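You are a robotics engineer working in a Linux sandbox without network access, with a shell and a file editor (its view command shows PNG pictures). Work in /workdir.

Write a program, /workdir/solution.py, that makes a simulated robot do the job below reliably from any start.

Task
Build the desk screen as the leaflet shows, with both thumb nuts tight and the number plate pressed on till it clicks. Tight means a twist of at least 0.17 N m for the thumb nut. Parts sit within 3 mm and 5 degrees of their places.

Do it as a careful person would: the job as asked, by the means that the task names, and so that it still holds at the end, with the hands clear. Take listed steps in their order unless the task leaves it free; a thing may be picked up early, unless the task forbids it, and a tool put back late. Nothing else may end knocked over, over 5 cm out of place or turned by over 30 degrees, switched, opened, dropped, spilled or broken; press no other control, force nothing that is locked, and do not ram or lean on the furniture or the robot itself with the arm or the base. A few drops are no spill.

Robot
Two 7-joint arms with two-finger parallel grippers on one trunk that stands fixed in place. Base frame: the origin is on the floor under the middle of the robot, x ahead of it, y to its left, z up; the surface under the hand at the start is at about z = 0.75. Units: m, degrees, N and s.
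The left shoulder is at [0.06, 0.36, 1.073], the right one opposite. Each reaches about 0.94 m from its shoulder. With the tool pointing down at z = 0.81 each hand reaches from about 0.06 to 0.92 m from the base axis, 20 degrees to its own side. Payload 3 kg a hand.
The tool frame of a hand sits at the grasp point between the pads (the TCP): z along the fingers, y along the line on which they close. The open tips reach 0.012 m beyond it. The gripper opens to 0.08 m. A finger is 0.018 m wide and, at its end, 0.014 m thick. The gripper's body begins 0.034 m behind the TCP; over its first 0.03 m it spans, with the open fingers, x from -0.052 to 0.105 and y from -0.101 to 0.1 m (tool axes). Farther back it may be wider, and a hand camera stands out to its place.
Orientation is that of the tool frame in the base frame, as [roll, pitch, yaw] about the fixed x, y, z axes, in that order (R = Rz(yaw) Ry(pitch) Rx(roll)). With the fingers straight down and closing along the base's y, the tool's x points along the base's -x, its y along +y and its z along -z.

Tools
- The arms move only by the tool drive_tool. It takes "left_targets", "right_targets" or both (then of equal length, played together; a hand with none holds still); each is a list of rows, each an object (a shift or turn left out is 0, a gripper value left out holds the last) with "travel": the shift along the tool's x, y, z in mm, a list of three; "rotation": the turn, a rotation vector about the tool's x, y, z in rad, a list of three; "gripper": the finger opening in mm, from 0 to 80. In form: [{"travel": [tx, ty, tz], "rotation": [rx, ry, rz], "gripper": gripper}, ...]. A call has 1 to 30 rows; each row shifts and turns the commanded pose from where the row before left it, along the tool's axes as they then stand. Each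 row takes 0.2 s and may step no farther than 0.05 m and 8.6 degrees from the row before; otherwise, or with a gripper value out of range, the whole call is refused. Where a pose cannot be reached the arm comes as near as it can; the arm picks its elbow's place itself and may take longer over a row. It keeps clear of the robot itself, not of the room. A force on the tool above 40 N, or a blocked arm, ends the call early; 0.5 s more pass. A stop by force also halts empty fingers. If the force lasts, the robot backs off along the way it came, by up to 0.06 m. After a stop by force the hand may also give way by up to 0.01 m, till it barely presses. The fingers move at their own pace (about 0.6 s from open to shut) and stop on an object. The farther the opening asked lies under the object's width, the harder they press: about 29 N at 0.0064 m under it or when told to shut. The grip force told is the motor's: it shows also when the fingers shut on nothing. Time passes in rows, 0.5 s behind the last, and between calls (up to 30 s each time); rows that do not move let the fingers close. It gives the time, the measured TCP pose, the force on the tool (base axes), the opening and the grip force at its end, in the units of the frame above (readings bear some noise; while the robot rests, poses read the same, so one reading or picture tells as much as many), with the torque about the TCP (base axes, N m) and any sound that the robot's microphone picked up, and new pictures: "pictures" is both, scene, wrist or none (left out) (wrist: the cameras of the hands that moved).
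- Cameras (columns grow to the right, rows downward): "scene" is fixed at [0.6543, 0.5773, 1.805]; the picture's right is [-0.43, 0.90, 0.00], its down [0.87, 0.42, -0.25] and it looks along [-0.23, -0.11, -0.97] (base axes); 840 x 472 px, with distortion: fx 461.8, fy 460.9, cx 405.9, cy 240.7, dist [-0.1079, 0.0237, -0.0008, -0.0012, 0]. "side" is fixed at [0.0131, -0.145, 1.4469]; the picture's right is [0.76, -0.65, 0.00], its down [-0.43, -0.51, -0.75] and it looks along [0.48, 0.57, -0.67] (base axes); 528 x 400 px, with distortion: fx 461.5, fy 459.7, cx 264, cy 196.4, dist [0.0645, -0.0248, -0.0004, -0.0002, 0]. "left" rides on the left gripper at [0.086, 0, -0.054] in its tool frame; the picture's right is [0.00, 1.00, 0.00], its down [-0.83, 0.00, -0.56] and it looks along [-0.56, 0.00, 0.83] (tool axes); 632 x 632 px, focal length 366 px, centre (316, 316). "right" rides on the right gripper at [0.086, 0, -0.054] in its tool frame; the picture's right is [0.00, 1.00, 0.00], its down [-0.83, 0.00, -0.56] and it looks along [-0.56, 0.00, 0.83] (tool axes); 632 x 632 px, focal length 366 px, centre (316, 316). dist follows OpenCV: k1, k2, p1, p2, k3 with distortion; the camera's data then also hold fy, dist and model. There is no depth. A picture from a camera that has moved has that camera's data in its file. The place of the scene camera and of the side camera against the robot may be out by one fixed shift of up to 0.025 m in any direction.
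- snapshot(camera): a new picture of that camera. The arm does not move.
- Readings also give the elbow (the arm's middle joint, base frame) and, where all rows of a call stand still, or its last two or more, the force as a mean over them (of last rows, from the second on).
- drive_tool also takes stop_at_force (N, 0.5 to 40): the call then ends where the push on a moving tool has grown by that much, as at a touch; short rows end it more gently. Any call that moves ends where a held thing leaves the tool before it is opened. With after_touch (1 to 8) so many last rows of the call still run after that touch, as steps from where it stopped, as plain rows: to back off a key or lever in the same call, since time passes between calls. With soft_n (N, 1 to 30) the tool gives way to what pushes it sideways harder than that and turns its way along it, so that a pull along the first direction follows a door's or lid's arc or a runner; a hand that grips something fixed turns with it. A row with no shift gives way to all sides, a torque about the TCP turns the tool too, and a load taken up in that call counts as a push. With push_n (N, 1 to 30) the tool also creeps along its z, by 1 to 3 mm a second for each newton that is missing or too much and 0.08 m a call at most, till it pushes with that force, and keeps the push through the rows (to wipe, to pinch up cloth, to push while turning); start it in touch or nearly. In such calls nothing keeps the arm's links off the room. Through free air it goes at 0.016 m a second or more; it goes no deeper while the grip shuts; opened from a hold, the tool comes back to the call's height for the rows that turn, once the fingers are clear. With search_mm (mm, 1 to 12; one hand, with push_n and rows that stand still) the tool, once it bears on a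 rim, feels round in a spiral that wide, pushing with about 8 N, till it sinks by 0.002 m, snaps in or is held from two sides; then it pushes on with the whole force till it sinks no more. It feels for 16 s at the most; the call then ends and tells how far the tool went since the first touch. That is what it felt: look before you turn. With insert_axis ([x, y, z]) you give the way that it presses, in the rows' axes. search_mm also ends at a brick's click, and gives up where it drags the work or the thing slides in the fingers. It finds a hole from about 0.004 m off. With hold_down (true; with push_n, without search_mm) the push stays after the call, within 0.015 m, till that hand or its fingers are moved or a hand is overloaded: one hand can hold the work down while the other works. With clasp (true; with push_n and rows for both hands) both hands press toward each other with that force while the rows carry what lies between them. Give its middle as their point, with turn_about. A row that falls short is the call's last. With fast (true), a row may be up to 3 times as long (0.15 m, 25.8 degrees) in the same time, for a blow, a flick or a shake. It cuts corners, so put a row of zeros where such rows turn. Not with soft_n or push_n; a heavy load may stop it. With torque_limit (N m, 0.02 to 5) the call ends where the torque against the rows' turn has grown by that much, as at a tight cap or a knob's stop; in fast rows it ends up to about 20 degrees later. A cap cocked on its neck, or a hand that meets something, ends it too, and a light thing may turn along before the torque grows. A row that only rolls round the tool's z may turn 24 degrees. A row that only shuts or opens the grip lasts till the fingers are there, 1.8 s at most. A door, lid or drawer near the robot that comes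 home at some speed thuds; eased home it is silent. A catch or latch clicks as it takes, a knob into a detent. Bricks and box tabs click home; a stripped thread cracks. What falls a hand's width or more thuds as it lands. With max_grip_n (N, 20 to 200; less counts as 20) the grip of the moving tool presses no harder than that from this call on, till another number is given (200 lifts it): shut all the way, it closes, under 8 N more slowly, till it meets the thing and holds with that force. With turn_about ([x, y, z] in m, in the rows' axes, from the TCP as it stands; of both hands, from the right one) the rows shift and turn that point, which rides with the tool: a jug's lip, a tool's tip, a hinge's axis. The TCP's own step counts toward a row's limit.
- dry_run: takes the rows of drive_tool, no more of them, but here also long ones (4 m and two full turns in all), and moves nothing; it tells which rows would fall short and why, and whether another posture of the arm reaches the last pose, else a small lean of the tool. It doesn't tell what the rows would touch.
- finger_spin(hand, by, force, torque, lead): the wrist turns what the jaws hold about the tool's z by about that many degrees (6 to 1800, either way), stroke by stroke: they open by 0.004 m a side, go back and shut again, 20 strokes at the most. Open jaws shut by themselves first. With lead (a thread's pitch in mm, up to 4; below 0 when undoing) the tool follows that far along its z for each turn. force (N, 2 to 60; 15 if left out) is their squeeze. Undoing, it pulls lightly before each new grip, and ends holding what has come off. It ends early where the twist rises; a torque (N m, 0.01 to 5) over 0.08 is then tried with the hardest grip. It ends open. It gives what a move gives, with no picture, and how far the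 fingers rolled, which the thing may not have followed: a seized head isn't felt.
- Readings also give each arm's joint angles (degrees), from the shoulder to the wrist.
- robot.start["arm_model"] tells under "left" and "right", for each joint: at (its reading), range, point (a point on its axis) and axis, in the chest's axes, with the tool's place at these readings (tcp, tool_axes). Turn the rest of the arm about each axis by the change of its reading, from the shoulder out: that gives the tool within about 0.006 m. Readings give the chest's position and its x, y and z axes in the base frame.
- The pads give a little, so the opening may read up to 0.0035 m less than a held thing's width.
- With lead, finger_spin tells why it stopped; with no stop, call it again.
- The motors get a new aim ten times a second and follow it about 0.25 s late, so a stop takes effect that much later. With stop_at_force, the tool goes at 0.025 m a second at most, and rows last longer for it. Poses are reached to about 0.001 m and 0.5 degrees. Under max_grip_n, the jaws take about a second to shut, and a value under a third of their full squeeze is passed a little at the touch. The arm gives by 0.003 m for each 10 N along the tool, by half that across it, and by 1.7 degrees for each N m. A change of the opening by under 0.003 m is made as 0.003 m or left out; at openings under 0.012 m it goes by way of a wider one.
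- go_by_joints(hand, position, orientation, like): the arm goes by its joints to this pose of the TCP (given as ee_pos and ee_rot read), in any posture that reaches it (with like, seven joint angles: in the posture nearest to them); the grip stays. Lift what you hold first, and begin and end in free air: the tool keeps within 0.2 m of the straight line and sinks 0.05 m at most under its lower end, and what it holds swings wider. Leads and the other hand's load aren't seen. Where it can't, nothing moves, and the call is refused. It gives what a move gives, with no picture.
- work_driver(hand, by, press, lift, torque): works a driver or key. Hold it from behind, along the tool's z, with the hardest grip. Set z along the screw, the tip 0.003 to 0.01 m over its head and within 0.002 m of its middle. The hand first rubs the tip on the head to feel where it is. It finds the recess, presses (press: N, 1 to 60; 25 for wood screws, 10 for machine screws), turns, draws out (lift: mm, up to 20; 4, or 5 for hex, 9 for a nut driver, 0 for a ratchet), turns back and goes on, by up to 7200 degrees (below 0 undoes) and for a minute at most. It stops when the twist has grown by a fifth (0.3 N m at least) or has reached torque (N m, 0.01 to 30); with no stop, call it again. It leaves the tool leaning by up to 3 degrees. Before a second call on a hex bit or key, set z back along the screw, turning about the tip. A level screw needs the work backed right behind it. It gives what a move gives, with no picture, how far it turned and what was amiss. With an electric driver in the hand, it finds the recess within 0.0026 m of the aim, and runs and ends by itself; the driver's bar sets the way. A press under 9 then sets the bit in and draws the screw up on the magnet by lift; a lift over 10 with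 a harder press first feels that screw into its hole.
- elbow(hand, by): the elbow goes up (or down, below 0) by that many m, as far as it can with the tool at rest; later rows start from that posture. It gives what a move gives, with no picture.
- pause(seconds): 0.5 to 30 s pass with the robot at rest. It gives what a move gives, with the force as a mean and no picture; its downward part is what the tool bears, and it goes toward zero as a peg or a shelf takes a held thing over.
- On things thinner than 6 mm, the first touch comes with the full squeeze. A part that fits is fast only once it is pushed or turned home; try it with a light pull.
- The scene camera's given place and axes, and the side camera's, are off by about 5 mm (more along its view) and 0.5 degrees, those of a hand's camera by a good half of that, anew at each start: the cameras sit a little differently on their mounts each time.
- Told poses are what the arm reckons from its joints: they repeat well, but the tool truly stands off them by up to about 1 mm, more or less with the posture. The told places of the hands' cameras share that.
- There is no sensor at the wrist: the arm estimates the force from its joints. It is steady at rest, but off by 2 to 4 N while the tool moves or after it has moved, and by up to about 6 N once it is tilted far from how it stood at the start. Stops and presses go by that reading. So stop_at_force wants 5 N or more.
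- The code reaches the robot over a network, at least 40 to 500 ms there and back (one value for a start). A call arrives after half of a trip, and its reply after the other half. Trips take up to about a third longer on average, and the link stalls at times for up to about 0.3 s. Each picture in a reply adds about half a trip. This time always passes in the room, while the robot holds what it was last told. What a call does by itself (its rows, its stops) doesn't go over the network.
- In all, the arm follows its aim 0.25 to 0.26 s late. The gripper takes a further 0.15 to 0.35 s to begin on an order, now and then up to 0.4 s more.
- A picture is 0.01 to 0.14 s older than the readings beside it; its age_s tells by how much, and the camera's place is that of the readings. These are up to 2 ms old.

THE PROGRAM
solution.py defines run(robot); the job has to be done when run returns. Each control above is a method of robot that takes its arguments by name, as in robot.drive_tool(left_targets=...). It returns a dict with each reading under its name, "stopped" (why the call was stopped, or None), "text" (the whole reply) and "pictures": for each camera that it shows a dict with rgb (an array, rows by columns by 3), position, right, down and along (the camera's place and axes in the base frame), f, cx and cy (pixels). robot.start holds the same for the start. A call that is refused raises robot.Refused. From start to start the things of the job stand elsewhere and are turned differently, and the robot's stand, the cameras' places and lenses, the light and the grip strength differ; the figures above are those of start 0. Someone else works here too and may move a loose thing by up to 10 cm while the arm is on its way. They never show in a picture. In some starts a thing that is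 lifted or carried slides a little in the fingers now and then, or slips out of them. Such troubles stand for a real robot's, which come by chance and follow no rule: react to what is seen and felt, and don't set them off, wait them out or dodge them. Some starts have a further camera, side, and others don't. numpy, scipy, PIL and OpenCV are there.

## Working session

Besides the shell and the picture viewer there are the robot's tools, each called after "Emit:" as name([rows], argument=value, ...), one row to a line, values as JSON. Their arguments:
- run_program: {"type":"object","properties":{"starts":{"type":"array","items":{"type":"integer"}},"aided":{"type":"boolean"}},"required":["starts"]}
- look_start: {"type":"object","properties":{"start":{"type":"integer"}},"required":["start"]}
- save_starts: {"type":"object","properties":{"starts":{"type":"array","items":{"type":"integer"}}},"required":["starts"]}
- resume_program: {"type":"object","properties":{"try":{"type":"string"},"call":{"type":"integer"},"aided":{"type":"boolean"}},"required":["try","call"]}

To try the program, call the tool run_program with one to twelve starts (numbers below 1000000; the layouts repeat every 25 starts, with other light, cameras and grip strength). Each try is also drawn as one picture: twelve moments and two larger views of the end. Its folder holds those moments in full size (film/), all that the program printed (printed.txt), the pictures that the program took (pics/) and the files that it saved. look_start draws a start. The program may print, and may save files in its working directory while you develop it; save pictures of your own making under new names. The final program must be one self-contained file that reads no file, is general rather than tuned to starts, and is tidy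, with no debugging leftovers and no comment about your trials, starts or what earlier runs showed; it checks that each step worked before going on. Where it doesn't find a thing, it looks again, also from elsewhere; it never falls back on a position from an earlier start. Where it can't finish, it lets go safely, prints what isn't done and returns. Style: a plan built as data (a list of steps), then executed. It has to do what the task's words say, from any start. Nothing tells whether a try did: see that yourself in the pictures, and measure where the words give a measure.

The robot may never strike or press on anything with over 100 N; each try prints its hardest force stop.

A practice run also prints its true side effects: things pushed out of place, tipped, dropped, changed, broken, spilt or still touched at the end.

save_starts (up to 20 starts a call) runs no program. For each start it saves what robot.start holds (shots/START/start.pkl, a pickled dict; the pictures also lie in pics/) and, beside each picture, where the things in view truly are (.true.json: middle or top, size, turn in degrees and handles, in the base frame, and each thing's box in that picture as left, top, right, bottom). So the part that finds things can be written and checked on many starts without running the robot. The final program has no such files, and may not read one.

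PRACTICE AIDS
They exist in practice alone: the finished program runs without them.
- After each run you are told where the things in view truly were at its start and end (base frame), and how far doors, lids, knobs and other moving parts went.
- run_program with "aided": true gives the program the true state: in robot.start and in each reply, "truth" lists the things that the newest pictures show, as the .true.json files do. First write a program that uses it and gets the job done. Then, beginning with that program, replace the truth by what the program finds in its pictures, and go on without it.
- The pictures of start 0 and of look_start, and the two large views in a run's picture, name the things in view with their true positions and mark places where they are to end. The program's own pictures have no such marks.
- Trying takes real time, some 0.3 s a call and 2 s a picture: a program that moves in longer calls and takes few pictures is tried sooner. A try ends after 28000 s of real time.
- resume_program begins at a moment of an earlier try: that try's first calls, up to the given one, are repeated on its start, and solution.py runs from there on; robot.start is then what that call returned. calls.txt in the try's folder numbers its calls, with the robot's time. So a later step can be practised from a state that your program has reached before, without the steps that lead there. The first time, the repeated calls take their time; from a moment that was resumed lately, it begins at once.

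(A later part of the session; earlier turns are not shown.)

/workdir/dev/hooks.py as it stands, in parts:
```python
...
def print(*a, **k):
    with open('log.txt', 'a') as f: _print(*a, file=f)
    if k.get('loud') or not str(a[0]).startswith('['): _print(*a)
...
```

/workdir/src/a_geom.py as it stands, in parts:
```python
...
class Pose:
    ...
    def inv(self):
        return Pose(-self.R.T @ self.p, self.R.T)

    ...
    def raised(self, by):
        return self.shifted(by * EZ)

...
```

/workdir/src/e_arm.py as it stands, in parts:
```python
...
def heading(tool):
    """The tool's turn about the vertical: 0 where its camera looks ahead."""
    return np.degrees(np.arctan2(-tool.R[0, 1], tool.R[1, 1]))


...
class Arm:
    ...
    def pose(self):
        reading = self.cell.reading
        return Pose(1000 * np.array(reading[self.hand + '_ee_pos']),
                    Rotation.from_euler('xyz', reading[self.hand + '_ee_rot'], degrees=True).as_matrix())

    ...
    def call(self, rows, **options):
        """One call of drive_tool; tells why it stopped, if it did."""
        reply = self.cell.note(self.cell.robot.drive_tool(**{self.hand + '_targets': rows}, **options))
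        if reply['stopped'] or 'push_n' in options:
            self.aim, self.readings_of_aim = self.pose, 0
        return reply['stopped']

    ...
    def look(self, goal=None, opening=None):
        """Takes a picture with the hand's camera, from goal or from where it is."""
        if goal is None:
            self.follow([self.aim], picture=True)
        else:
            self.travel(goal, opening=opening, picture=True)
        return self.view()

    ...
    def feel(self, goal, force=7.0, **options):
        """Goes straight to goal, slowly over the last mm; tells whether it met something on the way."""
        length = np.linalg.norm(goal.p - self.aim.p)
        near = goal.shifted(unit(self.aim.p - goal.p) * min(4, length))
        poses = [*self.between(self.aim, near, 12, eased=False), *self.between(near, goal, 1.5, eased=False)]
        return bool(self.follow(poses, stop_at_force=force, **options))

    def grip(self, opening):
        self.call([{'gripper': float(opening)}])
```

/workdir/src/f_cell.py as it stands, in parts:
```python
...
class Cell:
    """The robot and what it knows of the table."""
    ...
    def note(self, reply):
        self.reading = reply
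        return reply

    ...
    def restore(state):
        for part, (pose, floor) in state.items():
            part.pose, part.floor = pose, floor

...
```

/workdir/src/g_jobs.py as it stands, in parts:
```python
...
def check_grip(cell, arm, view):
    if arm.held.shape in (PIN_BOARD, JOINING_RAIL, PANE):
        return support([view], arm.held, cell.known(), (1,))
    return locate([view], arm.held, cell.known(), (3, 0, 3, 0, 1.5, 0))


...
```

```bash
cd /workdir; cat src/f_cell.py src/g_jobs.py
```

```text
# ---------------------------------------------------------------- the table and what is on it

class Cell:
    """The robot and what it knows of the table."""

    SURE = 0.45

    def __init__(self, robot):
        self.robot, self.reading = robot, robot.start
        self.parts = new_kit()
        self.arms = {hand: Arm(self, hand) for hand in HANDS}
        self.foot = self.parts['foot']
        self.boards = [self.parts['fittings board'], self.parts['panel stand']]

    def note(self, reply):
        self.reading = reply
        return reply

    def known(self):
        return [p for p in self.parts.values() if p.pose is not None]

    def standing(self):
        return [p for p in self.known() if not p.holder]

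    def carried_by(self, base):
        """The parts that go along when a board or the foot is moved."""
        if base is self.foot:
            return [p for p in self.standing() if p.fitted]
        return [p for p in self.parts.values() if p.board == base.name and not p.holder and not p.fitted]

    def base_of(self, part):
        return self.foot if part.fitted else self.parts.get(part.board, part)

    def outside(self, points):
        """How far each point lies outside the area between the shoulders, the boards and the foot."""
        corners = [p[:2] for arm in self.arms.values() for p in (arm.shoulder, arm.parking.p)]
        for base in (self.foot, *self.boards):
            if base.pose is not None:
                corners += list(base.pose(list(itertools.product(*base.shape.boxes[0])))[:, :2])
        sides = ConvexHull(corners).equations
        return (points[:, :2] @ sides[:, :2].T + sides[:, 2]).max(1)

    def make_way(self, mover):
        """Parks the other arm."""
        for arm in self.arms.values():
            if arm is not mover and np.linalg.norm(arm.aim.p - arm.parking.p) > 30:
                arm.glide(arm.route(arm.parking))

    def nearest_arm(self, point):
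        return min(self.arms.values(), key=lambda arm: np.linalg.norm(point[:2] - arm.shoulder[:2]))

    def overview(self, point, arm=None, yaw=0.0):
        """A picture of the table round a point, from well above."""
        arm = arm or self.nearest_arm(point)
        yaw += arm.bearing(point)
        choices = []
        for pitch, back in ((20, 120), (10, 160), (0, 200), (0, 260), (-10, 320), (20, 40), (30, 0)):
            R = pointing(yaw, pitch)
            camera = vec(*point[:2], TABLE + 410) - turn(EZ, yaw) @ vec(back, 0, 0)
            choices.append(Pose(camera - R @ CAMERA.p, R))
        return arm.look(max(choices, key=lambda tool: min(arm.ease(tool), 25)), None if arm.held else 80)

    def in_sight(self, arm, tool, part, spots):
        """The share of a part's edges round the least visible of those spots that the camera would see."""
        trial = copy.copy(arm.last_view)
        trial.opening, trial.shift = arm.opening if arm.held else 80, Pose()
        trial.tools = {arm.hand: tool, arm.other.hand: arm.other.aim}
        shown = Outline(trial, part, self.known()).points
        near = lambda points, spot: (np.linalg.norm(points - spot, axis=1) < 30).sum()
        return min(near(shown, spot) / near(part.shape.points, spot) for spot in spots)

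    def vantage(self, arm, yaws, part, spots):
        """A tool pose with one of those headings from which the camera has a near, clear view of spots on a part."""
        half = np.linalg.norm(spots[0] - spots[-1]) / 2
        best = None
        for back, side, yaw in itertools.product((25, 65, 110, 160), (0, 45, -45, 80, -80), yaws):
            cost = 0.3 * (back + abs(side))
            if best and cost > best[0]:
                continue
            R, camera = pointing(yaw), vec(-back - 0.7 * half, side, 130 + 0.6 * half)
            tool = Pose(part.pose(np.mean(spots, 0)) + turn(EZ, yaw) @ camera - R @ CAMERA.p, R)
            while arm.room(tool, None if arm.held else 80) < arm.MARGIN + 2 and cost < 200:
                tool, cost = tool.raised(10), cost + 3
            cost += 300 * max(0.0, 0.55 - self.in_sight(arm, tool, part, spots))
            cost += 10 * max(0.0, 12 - arm.ease(tool)) + 2 * max(0.0, arm.overhang(tool) - (0 if arm.held else 50))
            if best is None or cost < best[0]:
                best = cost, tool
        return best[1]

    def lookout(self, arm, part, spots):
        """A tool pose from which an arm's camera sees spots on a part in the other hand from the side."""
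        pose = part.holder.aim @ part.pose
        choices = []
        for yaw, distance, dip in itertools.product(range(0, 360, 12), (280, 340, 410), (20, 35)):
            R = pointing(yaw, dip - 51)
            tool = Pose(pose(np.mean(spots, 0)) - distance * turn(EZ, yaw) @ turn(EY, dip) @ EX - R @ CAMERA.p, R)
            askew = abs(wrap(yaw - pose.yaw - 90, 180))
            cost = 0.2 * distance + 0.025 * askew ** 2 + 0.2 * max(0, abs(arm.swing(tool)) - 60)
            choices.append((cost + 5 * max(0.0, 40 - arm.ease(tool)) + max(0.0, self.outside(tool.p[None])[0]), tool))
        best = None
        for cost, tool in sorted(choices, key=lambda choice: choice[0]):
            if best and cost > best[0]:
                break
            holder = part.holder
            aside = np.cross(unit((holder.aim.p - holder.shoulder) * (1, 1, 0)), tool.p - holder.aim.p)[2] * arm.side
            if aside > 60 and arm.room(tool, 80) > 55:
                cost += 300 * max(0.0, 0.5 - self.in_sight(arm, tool, part, spots))
                if best is None or cost < best[0]:
                    best = cost, tool
        if best is None:
            raise Trouble(f'there is no place to watch the {part.name} from')
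        return best[1]

    def as_one(self, base):
        """A base with all that it carries as a single part, and the other things."""
        members = [base, *self.carried_by(base)]
        group = Group([(p.shape, base.pose.inv @ p.pose) for p in members])
        return Part(base.name, group, pose=base.pose, floor=base.floor), [p for p in self.known() if p not in members]

    def orient(self, view):
        """Corrects where a picture was taken from by the screen as it stands; tells whether that is still in its place."""
        screen, others = self.as_one(self.foot)
        screen.lean = 0.2
        mark = locate([view], screen, others, (5, 5, 3, 0, 0, 0.7))
        view.shift = self.foot.pose @ screen.pose.inv
        return mark > self.SURE and np.linalg.norm(screen.pose.p - self.foot.pose.p) < 6

    def lay_out(self, board, pose):
        """Puts a board's parts where they belong on it."""
        board.pose = pose
        for part in self.carried_by(board):
            part.pose, part.floor = pose @ part.home, TABLE + part.home.p[2]

    def weigh_board(self, view, board, guess):
        """Fits a board near a guess and tells how well the picture shows it with its parts."""
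        self.lay_out(board, guess)
        whole, others = self.as_one(board)
        for span in ((14, 14, 0, 0, 0, 4), (3, 3, 0, 0, 0, 1)):
            slide([view], whole, others, span)
        refine([view], [whole], others, (3, 2))
        self.lay_out(board, whole.pose)
        marks = [support([view], board, self.known())] * 2
        for part in self.carried_by(board):
            slide([view], part, self.known(), (2.5, 2.5, 0, 0, 0, 0))
            marks.append(support([view], part, self.known()))
        return np.mean(marks)

    def identify_board(self, view, around, boards):
        """Finds which of the boards, if any, a picture shows near a point."""
        places = wooden_boards([view], around - 320, around + 320)
        places = [p for p in places if np.linalg.norm(p[:2] - around) < 160][:1]
        before = {p: (p.pose, p.floor) for p in self.parts.values()}
        best = 0.6, before
        for (x, y, yaw), board, flip in itertools.product(places, boards, (0, 180)):
            mark = self.weigh_board(view, board, flat(x, y, TABLE, yaw + flip))
            if mark > best[0]:
                best = mark, {p: (p.pose, p.floor) for p in self.parts.values()}
            self.restore(before)
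        self.restore(best[1])
        return best[1] is not before

    @staticmethod
    def restore(state):
        for part, (pose, floor) in state.items():
            part.pose, part.floor = pose, floor

    def identify(self, view, part, floors, around, radius):
        """Searches a picture for a part that stands upright at one of those heights, near a point."""
        before = {p: (p.pose, p.floor) for p in (part, *self.carried_by(part))}
        others = [p for p in self.known() if p not in before]
        best = self.SURE, None, None
        for floor in floors:
            for guess in likely_places(view, part.shape, floor, around, radius):
                part.pose, part.floor = guess, floor
                mark = locate([view], part, others, (5, 4, 0, 0, 0, 1.5))
                if mark > best[0]:
                    best = mark, part.pose, floor
        self.restore(before)
        if best[1] is not None:
            self.move_to(part, best[1])
            part.floor = best[2]
        return best[1] is not None

    def move_to(self, base, pose):
        """Takes note that a thing stands elsewhere, with all that it carries; a half turn of it looks the same."""
        if base.pose is not None:
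            if abs(wrap(pose.yaw - base.pose.yaw)) > 90:
                pose = pose @ flat(0, 0, 0, 180)
            for part in self.carried_by(base):
                part.pose = pose @ base.pose.inv @ part.pose
        base.pose = pose

    def fixed_views(self, reply):
        return [View(picture) for name, picture in reply['pictures'].items() if name not in HANDS]

    def survey(self):
        """Finds both boards and the foot."""
        views = self.fixed_views(self.reading)
        for arm in self.arms.values():
            views.append(arm.view())
            calibrate_by_pads(views[-1])
        for arm in self.arms.values():
            arm.glide(arm.between(arm.aim, arm.aim.raised(max(0, TABLE + 340 - arm.aim.p[2]))))
        for sweep in ([], [(520, 600), (520, -300)], [(650, 150), (400, 150), (520, -650)]):
            if sweep:
                self.make_way(None)
                views = self.fixed_views(self.robot.snapshot(camera='scene')) + [self.overview(vec(*p)) for p in sweep]
            for x, y, _ in wooden_boards(views, vec(150, -950), vec(1150, 1150))[:3]:
                missing, spot = [b for b in self.boards if b.pose is None], vec(x, y)
                if missing and all(np.linalg.norm(b.pose.p[:2] - spot) > 180 for b in self.boards if b not in missing):
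                    self.identify_board(self.overview(spot), spot, missing)
            if all(board.pose is not None for board in self.boards):
                break
        else:
            raise Trouble('the boards with the parts are not to be seen')
        middle = (self.boards[0].pose.p + self.boards[1].pose.p) / 2
        outward = unit(np.cross(self.boards[1].pose.p - middle, EZ))
        for out, yaw in ((0, 0), (120, 0), (-80, 30), (50, -40)):
            spot = middle + out * outward
            if self.identify(self.overview(spot, yaw=yaw), self.foot, [TABLE], spot, 200):
                return
        raise Trouble('the foot is not to be seen')

    def calibrate(self, arm, board):
        """Measures how the camera sits on the hand, from the finger pads and a board seen from three sides."""
        for _ in range(3):
            parts, views = [board, *self.carried_by(board)], []
            for swing, back in ((-55, 60), (0, 110), (55, 60)):
                choices = []
                for more in (0, 50, 100, 150):
                    R = pointing(arm.bearing(board.pose.p) + swing, 10)
                    camera = board.pose.p + back * unit(R[:, 0] * (1, 1, 0)) + 320 * EZ
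                    camera += more * unit((arm.shoulder - camera) * (1, 1, 0))
                    choices.append(Pose(camera - R @ CAMERA.p, R))
                views.append(arm.look(max(choices, key=lambda tool: min(arm.ease(tool), 20)), 80))
            pads = Part('pads', pad_outline(arm.opening), pose=Pose(), holder=arm)
            mount = arm.mount
            for part in parts:
                slide(views, part, self.known(), (3, 3, 0, 0, 0, 0.7))
            refine(views, [*parts, pads], self.known(), (4, 3, 2, 1.5), calibrate=arm)
            if min(support([view], board, self.known()) for view in views) > self.SURE:
                arm.calibrated = True
                return
            arm.mount = mount
            self.search(board)
        raise Trouble(f'the camera of the {arm.hand} hand could not be measured')

    def search(self, part, arm=None):
        """Looks round for a thing that is not where it was."""
        base = self.base_of(part)
        for yaw in (0, 40, -40):
            around = part.pose.p[:2]
            view = self.overview(around, arm, yaw)
            if base in self.boards:
                found = self.identify_board(view, base.pose.p[:2], [base])
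            else:
                found = self.identify(view, base, [base.floor], base.pose.p, 150)
            if found and (part is base or locate([view], part, self.known()) > self.SURE):
                return
            if part is not base and not part.fitted:
                if self.identify(view, part, [part.floor, TABLE], around, 150):
                    part.board = None
                    return
        raise Trouble(f'the {part.name} is not to be seen')

    def study(self, arm, yaws, sights):
        """Measures parts from near by. sights: pairs of a part and the spots on it that matter."""
        for _ in range(3):
            views = [arm.look(self.vantage(arm, yaws, part, spots), None if arm.held else 80) for part, spots in sights]
            before = {part: (part.pose, part.floor) for part, _ in sights}
            lost = [p for p in before if locate([v for v, s in zip(views, sights) if s[0] is p], p, self.known()) < self.SURE]
            if not lost:
                return views[-1]
            self.restore(before)
            was = lost[0].pose
            self.search(lost[0], arm)
            yaws = [yaw + wrap(lost[0].pose.yaw - was.yaw, 180) for yaw in yaws]
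        raise Trouble(f'the {lost[0].name} could not be measured')


# ---------------------------------------------------------------- where the parts belong

def posts_of(cell):
    return cell.parts['inner post'], cell.parts['outer post']


def socket_seat(cell, end):
    return cell.foot.pose @ flat(end * SOCKET_X, 0, SOCKET_FLOOR, 180 if end > 0 else 0)


def span_seat(cell, point, height):
    """The pose midway between the same point of both posts, at a height over the table."""
    a, b = (post.pose(point) for post in posts_of(cell))
    return flat(*(a + b)[:2] / 2, cell.foot.pose.p[2] + height, np.degrees(np.arctan2(b[1] - a[1], b[0] - a[0])))


def grips_of(part):
    """Ways to hold a part, as poses of the tool in the part's frame, each with how much it is disliked."""
    if part.shape is NUT:
        return [(flat(0, 0, part.grasp, yaw) @ DOWN, 0) for yaw in range(0, 360, 15)]
    ways = [(0, 0)]
    if part.shape in (PIN_BOARD, JOINING_RAIL, PANE):
        ways += itertools.product((-8, 0, 8), (-30, -15, 0, 15, 30))
    return [(Pose((along, 0, part.grasp + 0.15 * abs(pitch)), pointing(yaw, pitch)), abs(pitch) + 0.6 * abs(along))
            for pitch, along in ways for yaw in (0, 180)]


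def best_grasp(cell, part, seats, rise):
    """The arm, grip and seat with which a part is picked and placed farthest from the arm's limits."""
    options = []
    for arm, (grip, dislike) in itertools.product(cell.arms.values(), grips_of(part)):
        pick = part.pose @ grip
        first = min(arm.ease(pick), arm.ease(pick.raised(50)), 45)
        for seat in seats:
            place = seat @ grip
            ease = min(first, arm.ease(place), arm.ease(place.raised(rise + 25)))
            awkward = sum(max(0, abs(arm.swing(tool)) - 80) for tool in (pick, place))
            options.append((ease - dislike - 0.2 * awkward, ease, arm, grip, seat))
    options.sort(key=lambda option: -option[0])
    for _, ease, arm, grip, seat in options:
        if arm.room(part.pose @ grip, part.width + 14, ignore=[part]) > 1.2:
            return ease, arm, grip, seat
    raise Trouble(f'there is no room to take the {part.name}')


def ends_of(part, height):
    half = part.shape.points[:, 0].max()
    return [vec(s * half, 0, height) for s in BOTH]


def pick(cell, arm, part, grip):
    high, yaw = part.shape.points[:, 2].max(), heading(part.pose @ grip)
    if part.shape in (POST, NUT):
        cell.study(arm, [yaw], [(part, [vec(0, 0, min(high, POST_TOP))])])
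    else:
        cell.study(arm, [yaw - 90, yaw + 90], [(part, ends_of(part, high))])
    tool = part.pose @ grip
    above = tool.raised(high - part.grasp + 32)
    arm.travel(above, opening=part.width + 14)
    arm.settle(above, np.zeros((1, 3)), 0.5)
    if arm.feel(tool, 8):
        raise Trouble(f'the hand met something over the {part.name}')
    arm.grip(0)
    if not -4 < arm.opening - part.width < 2:
        raise Trouble(f'the {part.name} is not in the fingers')
    held = arm.pose.inv @ part.pose
    part.holder, arm.held = arm, part
    part.pose = grip.inv @ Pose((grip @ held).p * (1, 0, 1))
    arm.feel(arm.aim.raised(25), 15)
    arm.glide(arm.between(arm.aim, arm.aim.raised(20)), picture=True)
    check_grip(cell, arm, arm.view())


def check_grip(cell, arm, view):
    if arm.held.shape in (PIN_BOARD, JOINING_RAIL, PANE):
        return support([view], arm.held, cell.known(), (1,))
    return locate([view], arm.held, cell.known(), (3, 0, 3, 0, 1.5, 0))


def release(cell, arm):
    part = arm.held
    pose = arm.pose @ part.pose
    arm.grip(part.width + 14)
    part.pose, part.holder, arm.held = pose, None, None
    arm.glide(arm.between(arm.aim, arm.aim.raised(part.shape.points[:, 2].max() - part.grasp + 35), 20))


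NUDGES = ((0, 0), (0, 0), (1.2, 0), (-1.2, 0), (0, 1.0), (0, -1.0))


def watch(cell, arm):
    """Measures the held part against the screen in a picture by the other hand."""
    view = arm.other.look()
    print('orient', cell.orient(view), view.shift(cell.foot.pose.raised(200).p) - cell.foot.pose.raised(200).p)
    return locate([view], arm.held, cell.known(), (4, 0, 4, 0, 2, 0))


def lower(cell, arm, find_seat, guides, entry, tips, watched=False):
    """Lowers the held part into its guides, which begin entry mm over its seat, until it rests on that seat."""
    part = arm.held
    if watched:
        arm.travel(find_seat().raised(entry + 40) @ part.pose.inv)
        arm.other.glide(arm.other.route(cell.lookout(arm.other, part, ends_of(part, 0))), opening=80)
        watch(cell, arm)
    for nudge in NUDGES:
        view = arm.look(find_seat().raised(entry + 14) @ part.pose.inv)
        for guide in guides:
            locate([view], guide, cell.known(), (2, 2, 0, 0, 0, 0.5))
        check_grip(cell, arm, view)
        if watched:
            watch(cell, arm)
        seat = find_seat()
        tool = seat @ flat(*nudge, 0) @ part.pose.inv
        arm.settle(tool.raised(entry + 4), part.pose(tips), 0.5)
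        caught = arm.feel(tool.raised(max(entry - 5, 3)))
        was = part.pose
        watch(cell, arm) if watched else check_grip(cell, arm, arm.look())
        print('entered', caught, (arm.pose @ part.pose).step_from(seat))
        if not caught and abs(part.pose.step_from(was)[4]) < 0.6:
            arm.feel(tool.raised(-4))
            watch(cell, arm) if watched else check_grip(cell, arm, arm.look())
            print('bottom', (arm.pose @ part.pose).step_from(seat), arm.force)
            if (arm.pose @ part.pose).p[2] < seat.p[2] + 4:
                return seat
        arm.feel(tool.raised(entry + 14), 15)
    raise Trouble(f'the {part.name} does not go in')


def ready(cell, arm):
    if not arm.calibrated:
        cell.calibrate(arm, min(cell.boards, key=lambda board: np.linalg.norm(board.pose.p - arm.shoulder)))


def stand_post(cell, post, end):
    ease, arm, grip, seat = best_grasp(cell, post, [socket_seat(cell, end)], 35)
    print('grasp', arm.hand, ease)
    ready(cell, arm)
    cell.study(arm, [heading(seat @ grip)], [(cell.foot, [vec(end * SOCKET_X, 0, BEAM_TOP)])])
    pick(cell, arm, post, grip)
    seat = lower(cell, arm, lambda: socket_seat(cell, end), [cell.foot], BEAM_TOP - SOCKET_FLOOR, np.zeros((1, 3)))
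    release(cell, arm)
    post.fitted, post.floor = True, seat.p[2]
    cell.study(arm, [heading(arm.aim)], [(post, [vec(0, 0, POST_TOP)])])
    print('post off seat', post.pose.step_from(seat))


def drop_panel(cell, panel, height, entry):
    spot = vec(STUD_X, 0, STUD_TOP) if panel.shape is TOP_RAIL else vec(7, 0, POST_TOP)
    seats = lambda: [span_seat(cell, spot, height) @ flat(0, 0, 0, flip) for flip in (0, 180)]
    ease, arm, grip, seat = best_grasp(cell, panel, seats(), entry)
    print('grasp', arm.hand, ease)
    ready(cell, arm)
    cell.study(arm, [heading(seat @ grip)], [(post, [spot]) for post in posts_of(cell)])
    print('span', np.linalg.norm(posts_of(cell)[0].pose(spot) - posts_of(cell)[1].pose(spot)))
    pick(cell, arm, panel, grip)
    seat = lower(cell, arm, lambda: min(seats(), key=lambda s: abs(wrap(s.yaw - seat.yaw))), [], entry, np.array([(-145, 0, 0), (145, 0, 0)]), True)
    release(cell, arm)
    panel.fitted, panel.floor = True, seat.p[2]
    view = arm.other.look()
    cell.orient(view)
    locate([view], panel, cell.known())
    print('panel off seat', panel.pose.step_from(seat))


def run(robot):
    cell = Cell(robot)
    cell.survey()
    a, b = posts_of(cell)
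    end = max(BOTH, key=lambda e: min(best_grasp(cell, a, [socket_seat(cell, e)], 35)[0], best_grasp(cell, b, [socket_seat(cell, -e)], 35)[0]))
    stand_post(cell, a, end)
    stand_post(cell, b, -end)
    drop_panel(cell, cell.parts['pin board'], 38, 170)
    drop_panel(cell, cell.parts['joining rail'], 132, 70)
    drop_panel(cell, cell.parts['frosted pane'], 146, 62)
    drop_panel(cell, cell.parts['top rail'], 208, 18)
    cell.arms['left'].look()
```

```bash
cd /workdir; cat dev/x1.py dev/hooks.py dev/mk.sh dev/rp.py dev/lg.sh dev/ed.py; tail -20 runs/014_start0/calls.txt; tail -5 runs/013_start0/calls.txt
```

```text
def run(robot):
    cell = Cell(robot); restore(cell, '013_start0')
    nut, post = cell.parts['outer thumb nut'], cell.parts['inner post']
    arm = cell.arms['left']
    def yaws(): 
        r = robot.snapshot(camera='left'); T = r['truth']
        return [(o['name'][:3], o['yaw']) for o in T if ('nut' in o['name'] or 'post' in o['name']) and abs(o['centre'][1] - 0.35) < 0.02]
    def twist(n=12): return np.round(np.mean([cell.note(robot.pause(seconds=0.5))['left_ft_torque'][2] for _ in range(n)]), 3)
    print('open', twist(), yaws())
    arm.grip(0)
    print('shut', twist(), yaws(), arm.opening)
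    for k in range(5):
        arm.call([{'rotation': [0, 0, np.radians(2)]}] * 2 + [{}])
        print('turn', k, twist(), yaws(), round(heading(arm.pose), 1))
    arm.grip(38)
    for t in (0.3, 0.4, 0.55):
        r = cell.note(robot.finger_spin(hand='left', by=180, force=15, torque=t, lead=1.0))
        print(t, [l for l in r['text'].split('\n') if not l.startswith(('left_', 'right_', 'chest', 'clock', 'truth'))], yaws())
    nut.pose, nut.holder, arm.held, nut.fitted = flat(423.2, 346.8, 968), None, None, True
    arm.aim = arm.pose
    arm.glide(arm.between(arm.aim, arm.aim.raised(40)))
    plate, rail = cell.parts['number plate'], cell.parts['top rail']
    seats = lambda: [rail.pose @ flat(0, 0, 10, flip) for flip in (0, 180)]
    ease, arm, grip, seat = best_grasp(cell, plate, seats(), 20)
    cell.study(arm, [heading(seat @ grip)], [(rail, [vec(0, 0, 10)])])
    pick(cell, arm, plate, grip)
    seat = min(seats(), key=lambda s: abs(wrap(s.yaw - seat.yaw)))
    check_grip(cell, arm, arm.look(seat.raised(22) @ plate.pose.inv))
    arm.other.glide(arm.other.route(cell.lookout(arm.other, plate, ends_of(plate, 0))), opening=80)
    watch(cell, arm)
    tool = seat @ plate.pose.inv
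    arm.settle(tool.raised(12), plate.pose([(-30, 0, -8), (30, 0, -8)]), 0.4)
    arm.feel(tool.raised(-2), 5)
    watch(cell, arm)
    print('plate at', (arm.pose @ plate.pose).step_from(seat))


# ======== DEV HOOKS
import pickle, time
np.set_printoptions(precision=2, suppress=True, linewidth=220)
_print = print
def print(*a, **k):
    with open('log.txt', 'a') as f: _print(*a, file=f)
    if k.get('loud') or not str(a[0]).startswith('['): _print(*a)
def restore(cell, run, last=999):
    import glob
    for f in sorted(glob.glob(f'/workdir/runs/{run}/v*.pkl'))[:last]:
        d = pickle.load(open(f, 'rb')); cell.arms[d['hand']].mount = Pose(*d['mount'])
    for k, (pose, floor, holder, fitted, board) in d['state'].items():
        p = cell.parts[k]; p.pose = None if pose is None else Pose(*pose); p.floor = floor; p.holder = cell.arms.get(holder); p.fitted = fitted; p.board = board
        if p.holder: p.holder.held = p
    for arm in cell.arms.values(): arm.calibrated = True; arm.view()
DEV = {'n': 0, 'cell': None, 'save': True}
def clock(): return f"[{DEV['cell'].reading['clock']:6.1f} #{DEV.get('calls',0)}]" if DEV['cell'] else ''
def fmt(p): return f'{p.p} y{p.yaw:.2f} t{p.tilt:.2f}'
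def _wrap(obj, name, after):
    orig = getattr(obj, name) if not isinstance(obj, dict) else obj[name]
    def f(*a, **k):
        r = orig(*a, **k); after(r, *a, **k); return r
    if isinstance(obj, dict): obj[name] = f
    else: setattr(obj, name, f)
def _init(r, self, robot):
    DEV['cell'] = self
_wrap(Cell, '__init__', _init)
def _note(r, self, reply):
    DEV['calls'] = DEV.get('calls', 0) + 1
    extra = [l for l in reply['text'].split('\n') if not l.startswith(('left_', 'right_', 'chest', 'clock', 'left joints', 'right joints', 'truth'))]
    if extra: print(clock(), 'TEXT', ' | '.join(extra)[:420], *[(h[0], self.arms[h].pose.p, self.arms[h].force) for h in HANDS if self.arms[h].held])
    if reply.get('truth'):
        for o in reply['truth']:
            if 'size' not in o: continue
            old = DEV.setdefault('truth', {}).setdefault(o['name'], [])
            c = np.array(o['centre']) * 1000
            if not any(np.linalg.norm(c - x) < 2.5 for x in old):
                old.append(c)
                if DEV['calls'] > 1: print(clock(), 'truth', o['name'], c, o['yaw'], o['tilt'])
_wrap(Cell, 'note', _note)
def _view(r, self):
    DEV['n'] += 1; r.id = DEV['n']
    c = self.cell
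    state = {n: (None if p.pose is None else (p.pose.p, p.pose.R), p.floor, p.holder.hand if p.holder else None, p.fitted, p.board) for n, p in c.parts.items()}
    pic = c.reading.get('pictures', {}).get(self.hand)
    if pic is not None and DEV['save']:
        cv2.imwrite(f'v{r.id:03d}.png', pic['rgb'][:, :, ::-1])
        pickle.dump({'pic': {k: v for k, v in pic.items() if k != 'rgb'}, 'hand': self.hand, 'tools': {h: (t.p, t.R) for h, t in r.tools.items()}, 'opening': r.opening, 'mount': (self.mount.p, self.mount.R), 'state': state, 'truth': c.reading.get('truth')}, open(f'v{r.id:03d}.pkl', 'wb'))
_wrap(Arm, 'view', _view)
_locate = locate
def locate(views, part, others, *a, **k):
    was = part.pose; r = _locate(views, part, others, *a, **k)
    print(clock(), 'locate', part.name, 'HELD' if part.holder else '', [v.id for v in views], f'q{r:.2f}', 'moved', part.pose.step_from(was, pivot_of(part)), fmt(part.pose))
    return r
_wrap(Cell, 'weigh_board', lambda r, self, view, board, guess: print(clock(), 'weigh', board.name, view.id, f'q{r:.2f}', fmt(board.pose)))
_wrap(Cell, 'calibrate', lambda r, self, arm, board: print(clock(), 'calibrated', arm.hand, arm.mount.step_from(CAMERA)))
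_wrap(Arm, 'grip', lambda r, self, opening: print(clock(), 'grip', opening, self.opening, self.cell.reading[self.hand + '_finger_force'], self.force))
_wrap(Arm, 'feel', lambda r, self, goal, *a, **k: print(clock(), 'feel', r, 'miss', self.pose.minus(goal), 'F', self.force, 'T', self.cell.reading[self.hand + '_ft_torque'], 'q', np.round(self.cell.reading[self.hand + '_joint angles']).astype(int)))
_wrap(Arm, 'settle', lambda r, self, goal, points, *a, **k: print(clock(), 'settle', (self.pose(points) - goal(points)).ravel()))
_trouble = Trouble.__init__
def _tr(self, *a): print(clock(), 'TROUBLE', type(self).__name__, *a); _trouble(self, *a)
Trouble.__init__ = _tr
#!/bin/bash
# mk.sh [final | extra dev files]
cd /workdir
if [ "$1" = final ]; then cat src/*.py > solution.py; else cat src/*.py dev/hooks.py "$@" > solution.py; fi
python3 -m py_compile solution.py && wc -l solution.py
"""offline replay helpers: load(run, n) -> view, parts"""
import sys,pickle,glob,copy
for f in 'a_geom b_shape c_kit d_vision'.split(): exec(open(f'/workdir/src/{f}.py').read())
np.set_printoptions(precision=2,suppress=True,linewidth=200)
class A:
    def __init__(s,h): s.hand=h; s.mount=CAMERA
def rdir(run): return glob.glob(f'/workdir/runs/{int(run):03d}_*')[0] if str(run).isdigit() else run
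def load(run,n,state_from=None):
    d=pickle.load(open(f'{rdir(run)}/v{n:03d}.pkl','rb'))
    pic=dict(d['pic']); pic['rgb']=cv2.imread(f'{rdir(run)}/v{n:03d}.png')[:,:,::-1]
    arms={h:A(h) for h in HANDS}; a=arms[d['hand']]; a.mount=Pose(*d['mount'])
    v=View(pic,a,{h:Pose(*t) for h,t in d['tools'].items()},d['opening']); v.id=n; v.truth=d['truth']
    st=d['state'] if state_from is None else pickle.load(open(f'{rdir(run)}/v{state_from:03d}.pkl','rb'))['state']
    parts=new_kit()
    for k,(pose,floor,holder,fitted,board) in st.items():
        p=parts[k]; p.pose=None if pose is None else Pose(*pose); p.floor=floor; p.holder=arms.get(holder); p.fitted=fitted; p.board=board
    return v,parts
def draw(v,parts,names=None,centre=None,size=632,sc=1,label=''):
    known=[p for p in parts.values() if p.pose is not None]
    im=v.image[:,:,::-1]
    if centre is None: c=np.array([316,316.])
    elif len(centre)==3: c=v.pixels(v.camera().inv(np.array([centre],float)))[0]
    else: c=np.array(centre,float)
    c=np.rint(c).astype(int); o=c-size//2
    im=cv2.copyMakeBorder(im,1000,1000,1000,1000,0)[o[1]+1000:o[1]+1000+size,o[0]+1000:o[0]+1000+size]
    im=np.clip(im*235/max(1,np.percentile(im,99.5)),0,255).astype(np.uint8)
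    im=cv2.resize(im,None,fx=sc,fy=sc,interpolation=cv2.INTER_CUBIC)
    for p in known:
        if names is not None and p.name not in names: continue
        O=Outline(v,p,known)
        if len(O)==0: continue
        off,cl=O.match(2.5)
        for px,f,k in zip(O.pixels,off,cl):
            q=((px-o+0.5)*sc-0.5)*16
            cv2.circle(im,(int(q[0]),int(q[1])),20,(0,255,0) if (k>0.3 and abs(f)<1) else (0,0,255),-1,cv2.LINE_AA,4)
    im=im[::-1,::-1].copy()
    cv2.putText(im,f'{v.id} {label}',(4,16),0,0.5,(0,255,255),1)
    return im
def save(ims,cols,out='/workdir/dev/m.png'):
    ims=list(ims)
    H=max(i.shape[0] for i in ims);W=max(i.shape[1] for i in ims)
    ims=[cv2.copyMakeBorder(i,0,H-i.shape[0],0,W-i.shape[1],0) for i in ims]
    while len(ims)%cols: ims.append(ims[0]*0)
    cv2.imwrite(out,np.vstack([np.hstack(ims[i:i+cols]) for i in range(0,len(ims),cols)]))
#!/bin/bash
# lg.sh run start from-call to-call [grep -v pattern]
d=$(ls -d /workdir/runs/$(printf %03d $1)_start$2); f=$d/log.txt; [ -f $f ] || f=$d/printed.txt
awk -v a=$3 -v b=$4 '{if (match($0,/#[0-9]+\]/)) n=substr($0,RSTART+1,RLENGTH-2)+0} n>=a && n<=b' $f | grep -Ev "${5:-xxxx}" | sed -E 's/the force on the tool changed by as much.*got//; s/\[ *[0-9.]+ #/[#/; s/ +/ /g; s/array//g' | cut -c1-${W:-200}
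def sub(f,a,b):
    f='/workdir/src/'+f if '/' not in f else f
    s=open(f).read(); assert s.count(a)==1,(f,a[:60],s.count(a)); open(f,'w').write(s.replace(a,b))
304 848.2 s drive_tool
305 854.8 s drive_tool
306 855.6 s drive_tool
307 862.4 s drive_tool
308 865.1 s drive_tool
309 871.6 s drive_tool
310 873.5 s drive_tool
311 875.5 s drive_tool
312 878.8 s drive_tool
313 880.0 s drive_tool
314 882.0 s drive_tool
315 883.1 s drive_tool
316 889.6 s drive_tool
317 896.3 s drive_tool
318 899.5 s drive_tool
319 900.2 s drive_tool
320 902.5 s drive_tool
321 904.4 s drive_tool
322 906.0 s drive_tool
323 906.8 s drive_tool
192 652.3 s finger_spin
193 653.0 s drive_tool
194 677.6 s finger_spin
195 678.4 s drive_tool
196 679.2 s drive_tool
```

```bash
cd /workdir; cat > dev/x1.py <<'EOF'
def run(robot):
    cell = Cell(robot); restore(cell, '013_start0')
    arm = cell.arms['left']
    def yaws(): 
        r = robot.snapshot(camera='left'); T = r['truth']
        return [(o['name'][:3], o['yaw']) for o in T if ('nut' in o['name']) and abs(o['centre'][1] - 0.35) < 0.02]
    def twist(): return np.round(np.mean([cell.note(robot.pause(seconds=2))['left_ft_torque'][2] for _ in range(3)]), 3)
    print('open', twist(), yaws(), arm.pose.p, loud=True)
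    arm.aim = arm.pose
    arm.grip(0)
    print('shut', twist(), yaws(), arm.opening, heading(arm.pose))
    h0 = heading(arm.pose)
    for t in (0.1, 0.15, 0.2, 0.25, 0.3, 0.35, 0.4, 0.5, 0.6, 0.8):
        s = arm.call([{'rotation': [0, 0, np.radians(1.5)]}] * 16, torque_limit=t)
        print('limit', t, s and s[:60], 'turned', round(heading(arm.pose) - h0, 1), 'tq', cell.reading['left_ft_torque'][2], twist(), yaws(), [l for l in cell.reading['text'].split('\n') if 'sound' in l])
        h0 = heading(arm.pose)
        arm.grip(38); 
        print('   open tq', twist())
        arm.grip(0)
EOF
dev/mk.sh dev/x1.py
```

```text
1339 solution.py
```

Emit:
resume_program(try="013_start0", call=196, aided=true)

```text
start 0: the program ran to its end; ended at 894 s after 110 calls; force stops 0; side effects: screen nut1 is still touched; picture: runs/015_start0/film.png
truly, at the start (base frame, m): screen foot middle [0.499, 0.481, 0.769], turned 60.0 degrees; grooved post middle [0.501, 0.201, 0.862], turned -93.0 degrees; grooved post middle [0.581, 0.198, 0.862], turned -3.0 degrees; pin board middle [0.453, 0.842, 0.804], turned 11.0 degrees; joining rail middle [0.473, 0.739, 0.782], turned 11.0 degrees; frosted pane middle [0.464, 0.788, 0.787], turned 11.0 degrees; top rail middle [0.466, 0.103, 0.777], turned -3.0 degrees; thumb nut middle [0.448, 0.151, 0.779], turned -93.0 degrees; thumb nut middle [0.538, 0.146, 0.78], turned -93.0 degrees; number plate middle [0.386, 0.207, 0.792], turned -3.0 degrees; fittings board middle [0.469, 0.158, 0.761], turned -93.0 degrees; light switch rocker middle [0.885, 0.15, 1.193], turned to 7.0 degrees (shut -7.0, open 7.0); panel stand middle [0.463, 0.793, 0.761], turned -79.0 degrees
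truly, at the end (base frame, m): screen foot middle [0.499, 0.481, 0.769], turned 60.0 degrees; grooved post middle [0.425, 0.35, 0.869], turned 59.0 degrees; grooved post middle [0.573, 0.612, 0.869], turned -120.0 degrees; pin board middle [0.499, 0.481, 0.838], turned 60.0 degrees; joining rail middle [0.499, 0.481, 0.893], turned 60.0 degrees; frosted pane middle [0.499, 0.481, 0.927], turned 60.0 degrees; top rail middle [0.499, 0.48, 0.963], turned 60.0 degrees; thumb nut middle [0.448, 0.151, 0.78], turned -93.0 degrees; thumb nut middle [0.423, 0.347, 0.975], turned -118.0 degrees; number plate middle [0.386, 0.207, 0.792], turned -3.0 degrees; fittings board middle [0.469, 0.158, 0.761], turned -93.0 degrees
truly, parts that move: light switch rocker turns from -7 (shut) to 7 (open) degrees: 7 at the start, 7 to 7 on the way, 7 at the end
open -0.05 [('thu', -94.0)] [423.5 346.2 986.7]
shut -0.023 [('thu', -94.0)] 23.3 -61.002617984572254
limit 0.1 stopped in row 3 (left hand): the torque grew by the amount  turned -0.7 tq -0.07 -0.06 [('thu', -95.0)] []
   open tq -0.02
limit 0.15 stopped in row 3 (left hand): the torque grew by the amount  turned -0.7 tq -0.01 0.003 [('thu', -96.0)] []
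   open tq 0.003
limit 0.2 stopped in row 2 (left hand): the torque grew by the amount  turned -0.6 tq -0.03 -0.013 [('thu', -97.0)] []
   open tq 0.02
limit 0.25 stopped in row 3 (left hand): the torque grew by the amount  turned -1.0 tq 0.09 0.107 [('thu', -98.0)] []
   open tq 0.07
limit 0.3 stopped in row 3 (left hand): the torque grew by the amount  turned -1.3 tq 0.04 0.04 [('thu', -99.0)] []
   open tq 0.08
limit 0.35 stopped in row 4 (left hand): the torque grew by the amount  turned -1.7 tq 0.1 0.077 [('thu', -101.0)] []
   open tq 0.11
limit 0.4 stopped in row 10 (left hand): the torque grew by the amount turned -13.2 tq 0.15 0.143 [('thu', -113.0)] []
   open tq 0.05
limit 0.5 stopped in row 3 (left hand): the torque grew by the amount  turned -1.1 tq 0.0 0.01 [('thu', -114.0)] []
   open tq 0.03
limit 0.6 None turned -23.8 tq 0.2 0.14 [('thu', -116.0)] []
   open tq 0.033
limit 0.8 None turned -23.5 tq 0.19 -0.033 [('thu', -118.0)] []
   open tq -0.137
```

```bash
cd /workdir; grep -E "TEXT" runs/013_start0/log.txt runs/012_start0/log.txt | grep -iE "roll|stroke" | cut -c1-400; cat > dev/x1.py <<'EOF'
def run(robot):
    cell = Cell(robot); restore(cell, '014_start0')
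    arm = cell.arms['left']; plate = cell.parts['number plate']
    def T(): 
        r = robot.snapshot(camera='right'); T = r['truth']
        return [(o['name'][:3], o['centre'], o['tilt']) for o in T if ('plate' in o['name'] or 'top rail' in o['name'])]
    arm.aim = arm.pose
    print('at', arm.pose.p, arm.force, T(), plate.pose.inv.p)
    z0 = arm.pose.p[2]
    for f in (12, 20, 28):
        s = arm.call([{}] * 12, push_n=f)
        print('push', f, s, arm.pose.p[2] - z0, arm.force, T(), arm.opening, [k for k in cell.reading if not k.startswith(('left', 'right'))], cell.reading.get('sound'))
    check_grip(cell, arm, arm.look())
    print(plate.pose.inv.p)
    s = arm.feel(arm.aim.raised(12), 6)
    print('pull', s, arm.pose.p[2] - z0, arm.force, T())
    arm.call([{}] * 12, push_n=28)
    print('again', arm.pose.p[2] - z0, arm.force, T())
EOF
dev/mk.sh dev/x1.py
```

```text
runs/013_start0/log.txt:[ 590.2 #1] TEXT fingers rolled: 960.0 | strokes: 6 ('l', array([423.5, 347. , 988.4]), array([-0.2,  1.4, -0.8]))
runs/013_start0/log.txt:[ 652.3 #3] TEXT fingers rolled: 900.0 | strokes: 6 ('l', array([424.2, 347.2, 986.5]), array([0.5, 1. , 0.2]))
runs/013_start0/log.txt:[ 677.6 #5] TEXT fingers rolled: 53.0 | strokes: 2 | stopped: the twist at the wrist rose to the torque asked for ('l', array([423.4, 346.1, 986.9]), array([ 0.4,  1.5, -0.3]))
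1338 solution.py
```

Emit:
resume_program(try="014_start0", call=323, aided=true)

```text
start 0: the program ran to its end; ended at 922 s after 13 calls; force stops 0; side effects: screen plate is still touched; picture: runs/016_start0/film.png
truly, at the start (base frame, m): screen foot middle [0.499, 0.481, 0.769], turned 60.0 degrees; grooved post middle [0.501, 0.201, 0.862], turned -93.0 degrees; grooved post middle [0.581, 0.198, 0.862], turned -3.0 degrees; pin board middle [0.453, 0.842, 0.804], turned 11.0 degrees; joining rail middle [0.473, 0.739, 0.782], turned 11.0 degrees; frosted pane middle [0.464, 0.788, 0.787], turned 11.0 degrees; top rail middle [0.466, 0.103, 0.777], turned -3.0 degrees; thumb nut middle [0.448, 0.151, 0.779], turned -93.0 degrees; thumb nut middle [0.538, 0.146, 0.78], turned -93.0 degrees; number plate middle [0.386, 0.207, 0.792], turned -3.0 degrees; fittings board middle [0.469, 0.158, 0.761], turned -93.0 degrees; light switch rocker middle [0.885, 0.15, 1.193], turned to 7.0 degrees (shut -7.0, open 7.0); panel stand middle [0.463, 0.793, 0.761], turned -79.0 degrees
truly, at the end (base frame, m): screen foot middle [0.499, 0.481, 0.769], turned 60.0 degrees; grooved post middle [0.426, 0.35, 0.87], turned 59.0 degrees; grooved post middle [0.574, 0.611, 0.869], turned -120.0 degrees; pin board middle [0.499, 0.481, 0.838], turned 61.0 degrees; joining rail middle [0.5, 0.48, 0.893], turned 61.0 degrees; frosted pane middle [0.5, 0.48, 0.927], turned 61.0 degrees; top rail middle [0.5, 0.479, 0.963], turned 60.0 degrees; thumb nut middle [0.448, 0.151, 0.78], turned -93.0 degrees; thumb nut middle [0.424, 0.346, 0.975], turned -115.0 degrees; number plate middle [0.5, 0.479, 0.988], turned 60.0 degrees; light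 switch rocker middle [0.885, 0.15, 1.193], turned to 7.0 degrees (shut -7.0, open 7.0); screen leaflet middle [0.754, 0.69, 0.883], turned -91.0 degrees; panel stand middle [0.463, 0.793, 0.761], turned -79.0 degrees; fittings board middle [0.469, 0.158, 0.761], turned -93.0 degrees
truly, parts that move: light switch rocker turns from -7 (shut) to 7 (open) degrees: 7 at the start, 7 to 7 on the way, 7 at the end
at [500.1 480.2 990.3] [0.3 1.7 2.1] [('top', [0.499, 0.48, 0.963], 0), ('num', [0.5, 0.48, 0.989], 0)] [ 0.24 -0.06 20.89]
push 12 None -0.39999999999997726 [-2.  -0.7 12.2] [('top', [0.5, 0.48, 0.963], 0), ('num', [0.5, 0.48, 0.989], 0)] 4.8999999999999995 ['stopped', 'text', 'clock', 'chest position', 'chest axes', 'truth', 'pictures'] None
push 20 None -1.3999999999999773 [-2.3  0.4 20.9] [('top', [0.5, 0.479, 0.963], 0), ('num', [0.5, 0.479, 0.988], 0)] 4.8999999999999995 ['stopped', 'text', 'clock', 'chest position', 'chest axes', 'heard', 'truth', 'pictures'] None
push 28 None -1.3999999999999773 [-3.5 -0.1 26.9] [('top', [0.501, 0.479, 0.963], 0), ('num', [0.501, 0.479, 0.988], 0)] 4.8999999999999995 ['stopped', 'text', 'clock', 'chest position', 'chest axes', 'truth', 'pictures'] None
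pull True -1.3999999999999773 [0.5 2.4 1.4] [('top', [0.5, 0.48, 0.963], 0), ('num', [0.5, 0.479, 0.988], 0)]
again -1.4999999999998863 [-3.3 -2.4 26.3] [('top', [0.5, 0.479, 0.963], 0), ('num', [0.5, 0.479, 0.988], 0)]
```

```bash
cd /workdir; grep TEXT runs/016_start0/log.txt | cut -c1-400; ls runs/016_start0
```

```text
[ 913.3 #2] TEXT heard: snap ('l', array([500.8, 479.7, 988.9]), array([-2.3,  0.4, 20.9]))
[ 918.4 #5] TEXT stopped in row 2 (left hand): the force on the tool changed by as much as was asked; the commanded pose now lies on the row's line, as far along as the tool got ('l', array([500.5, 479.8, 988.9]), array([0.5, 2.4, 1.4]))
calls.txt
film
film.png
log.txt
pics
printed.txt
solution.py
v002.pkl
v002.png
v003.pkl
v003.png
```

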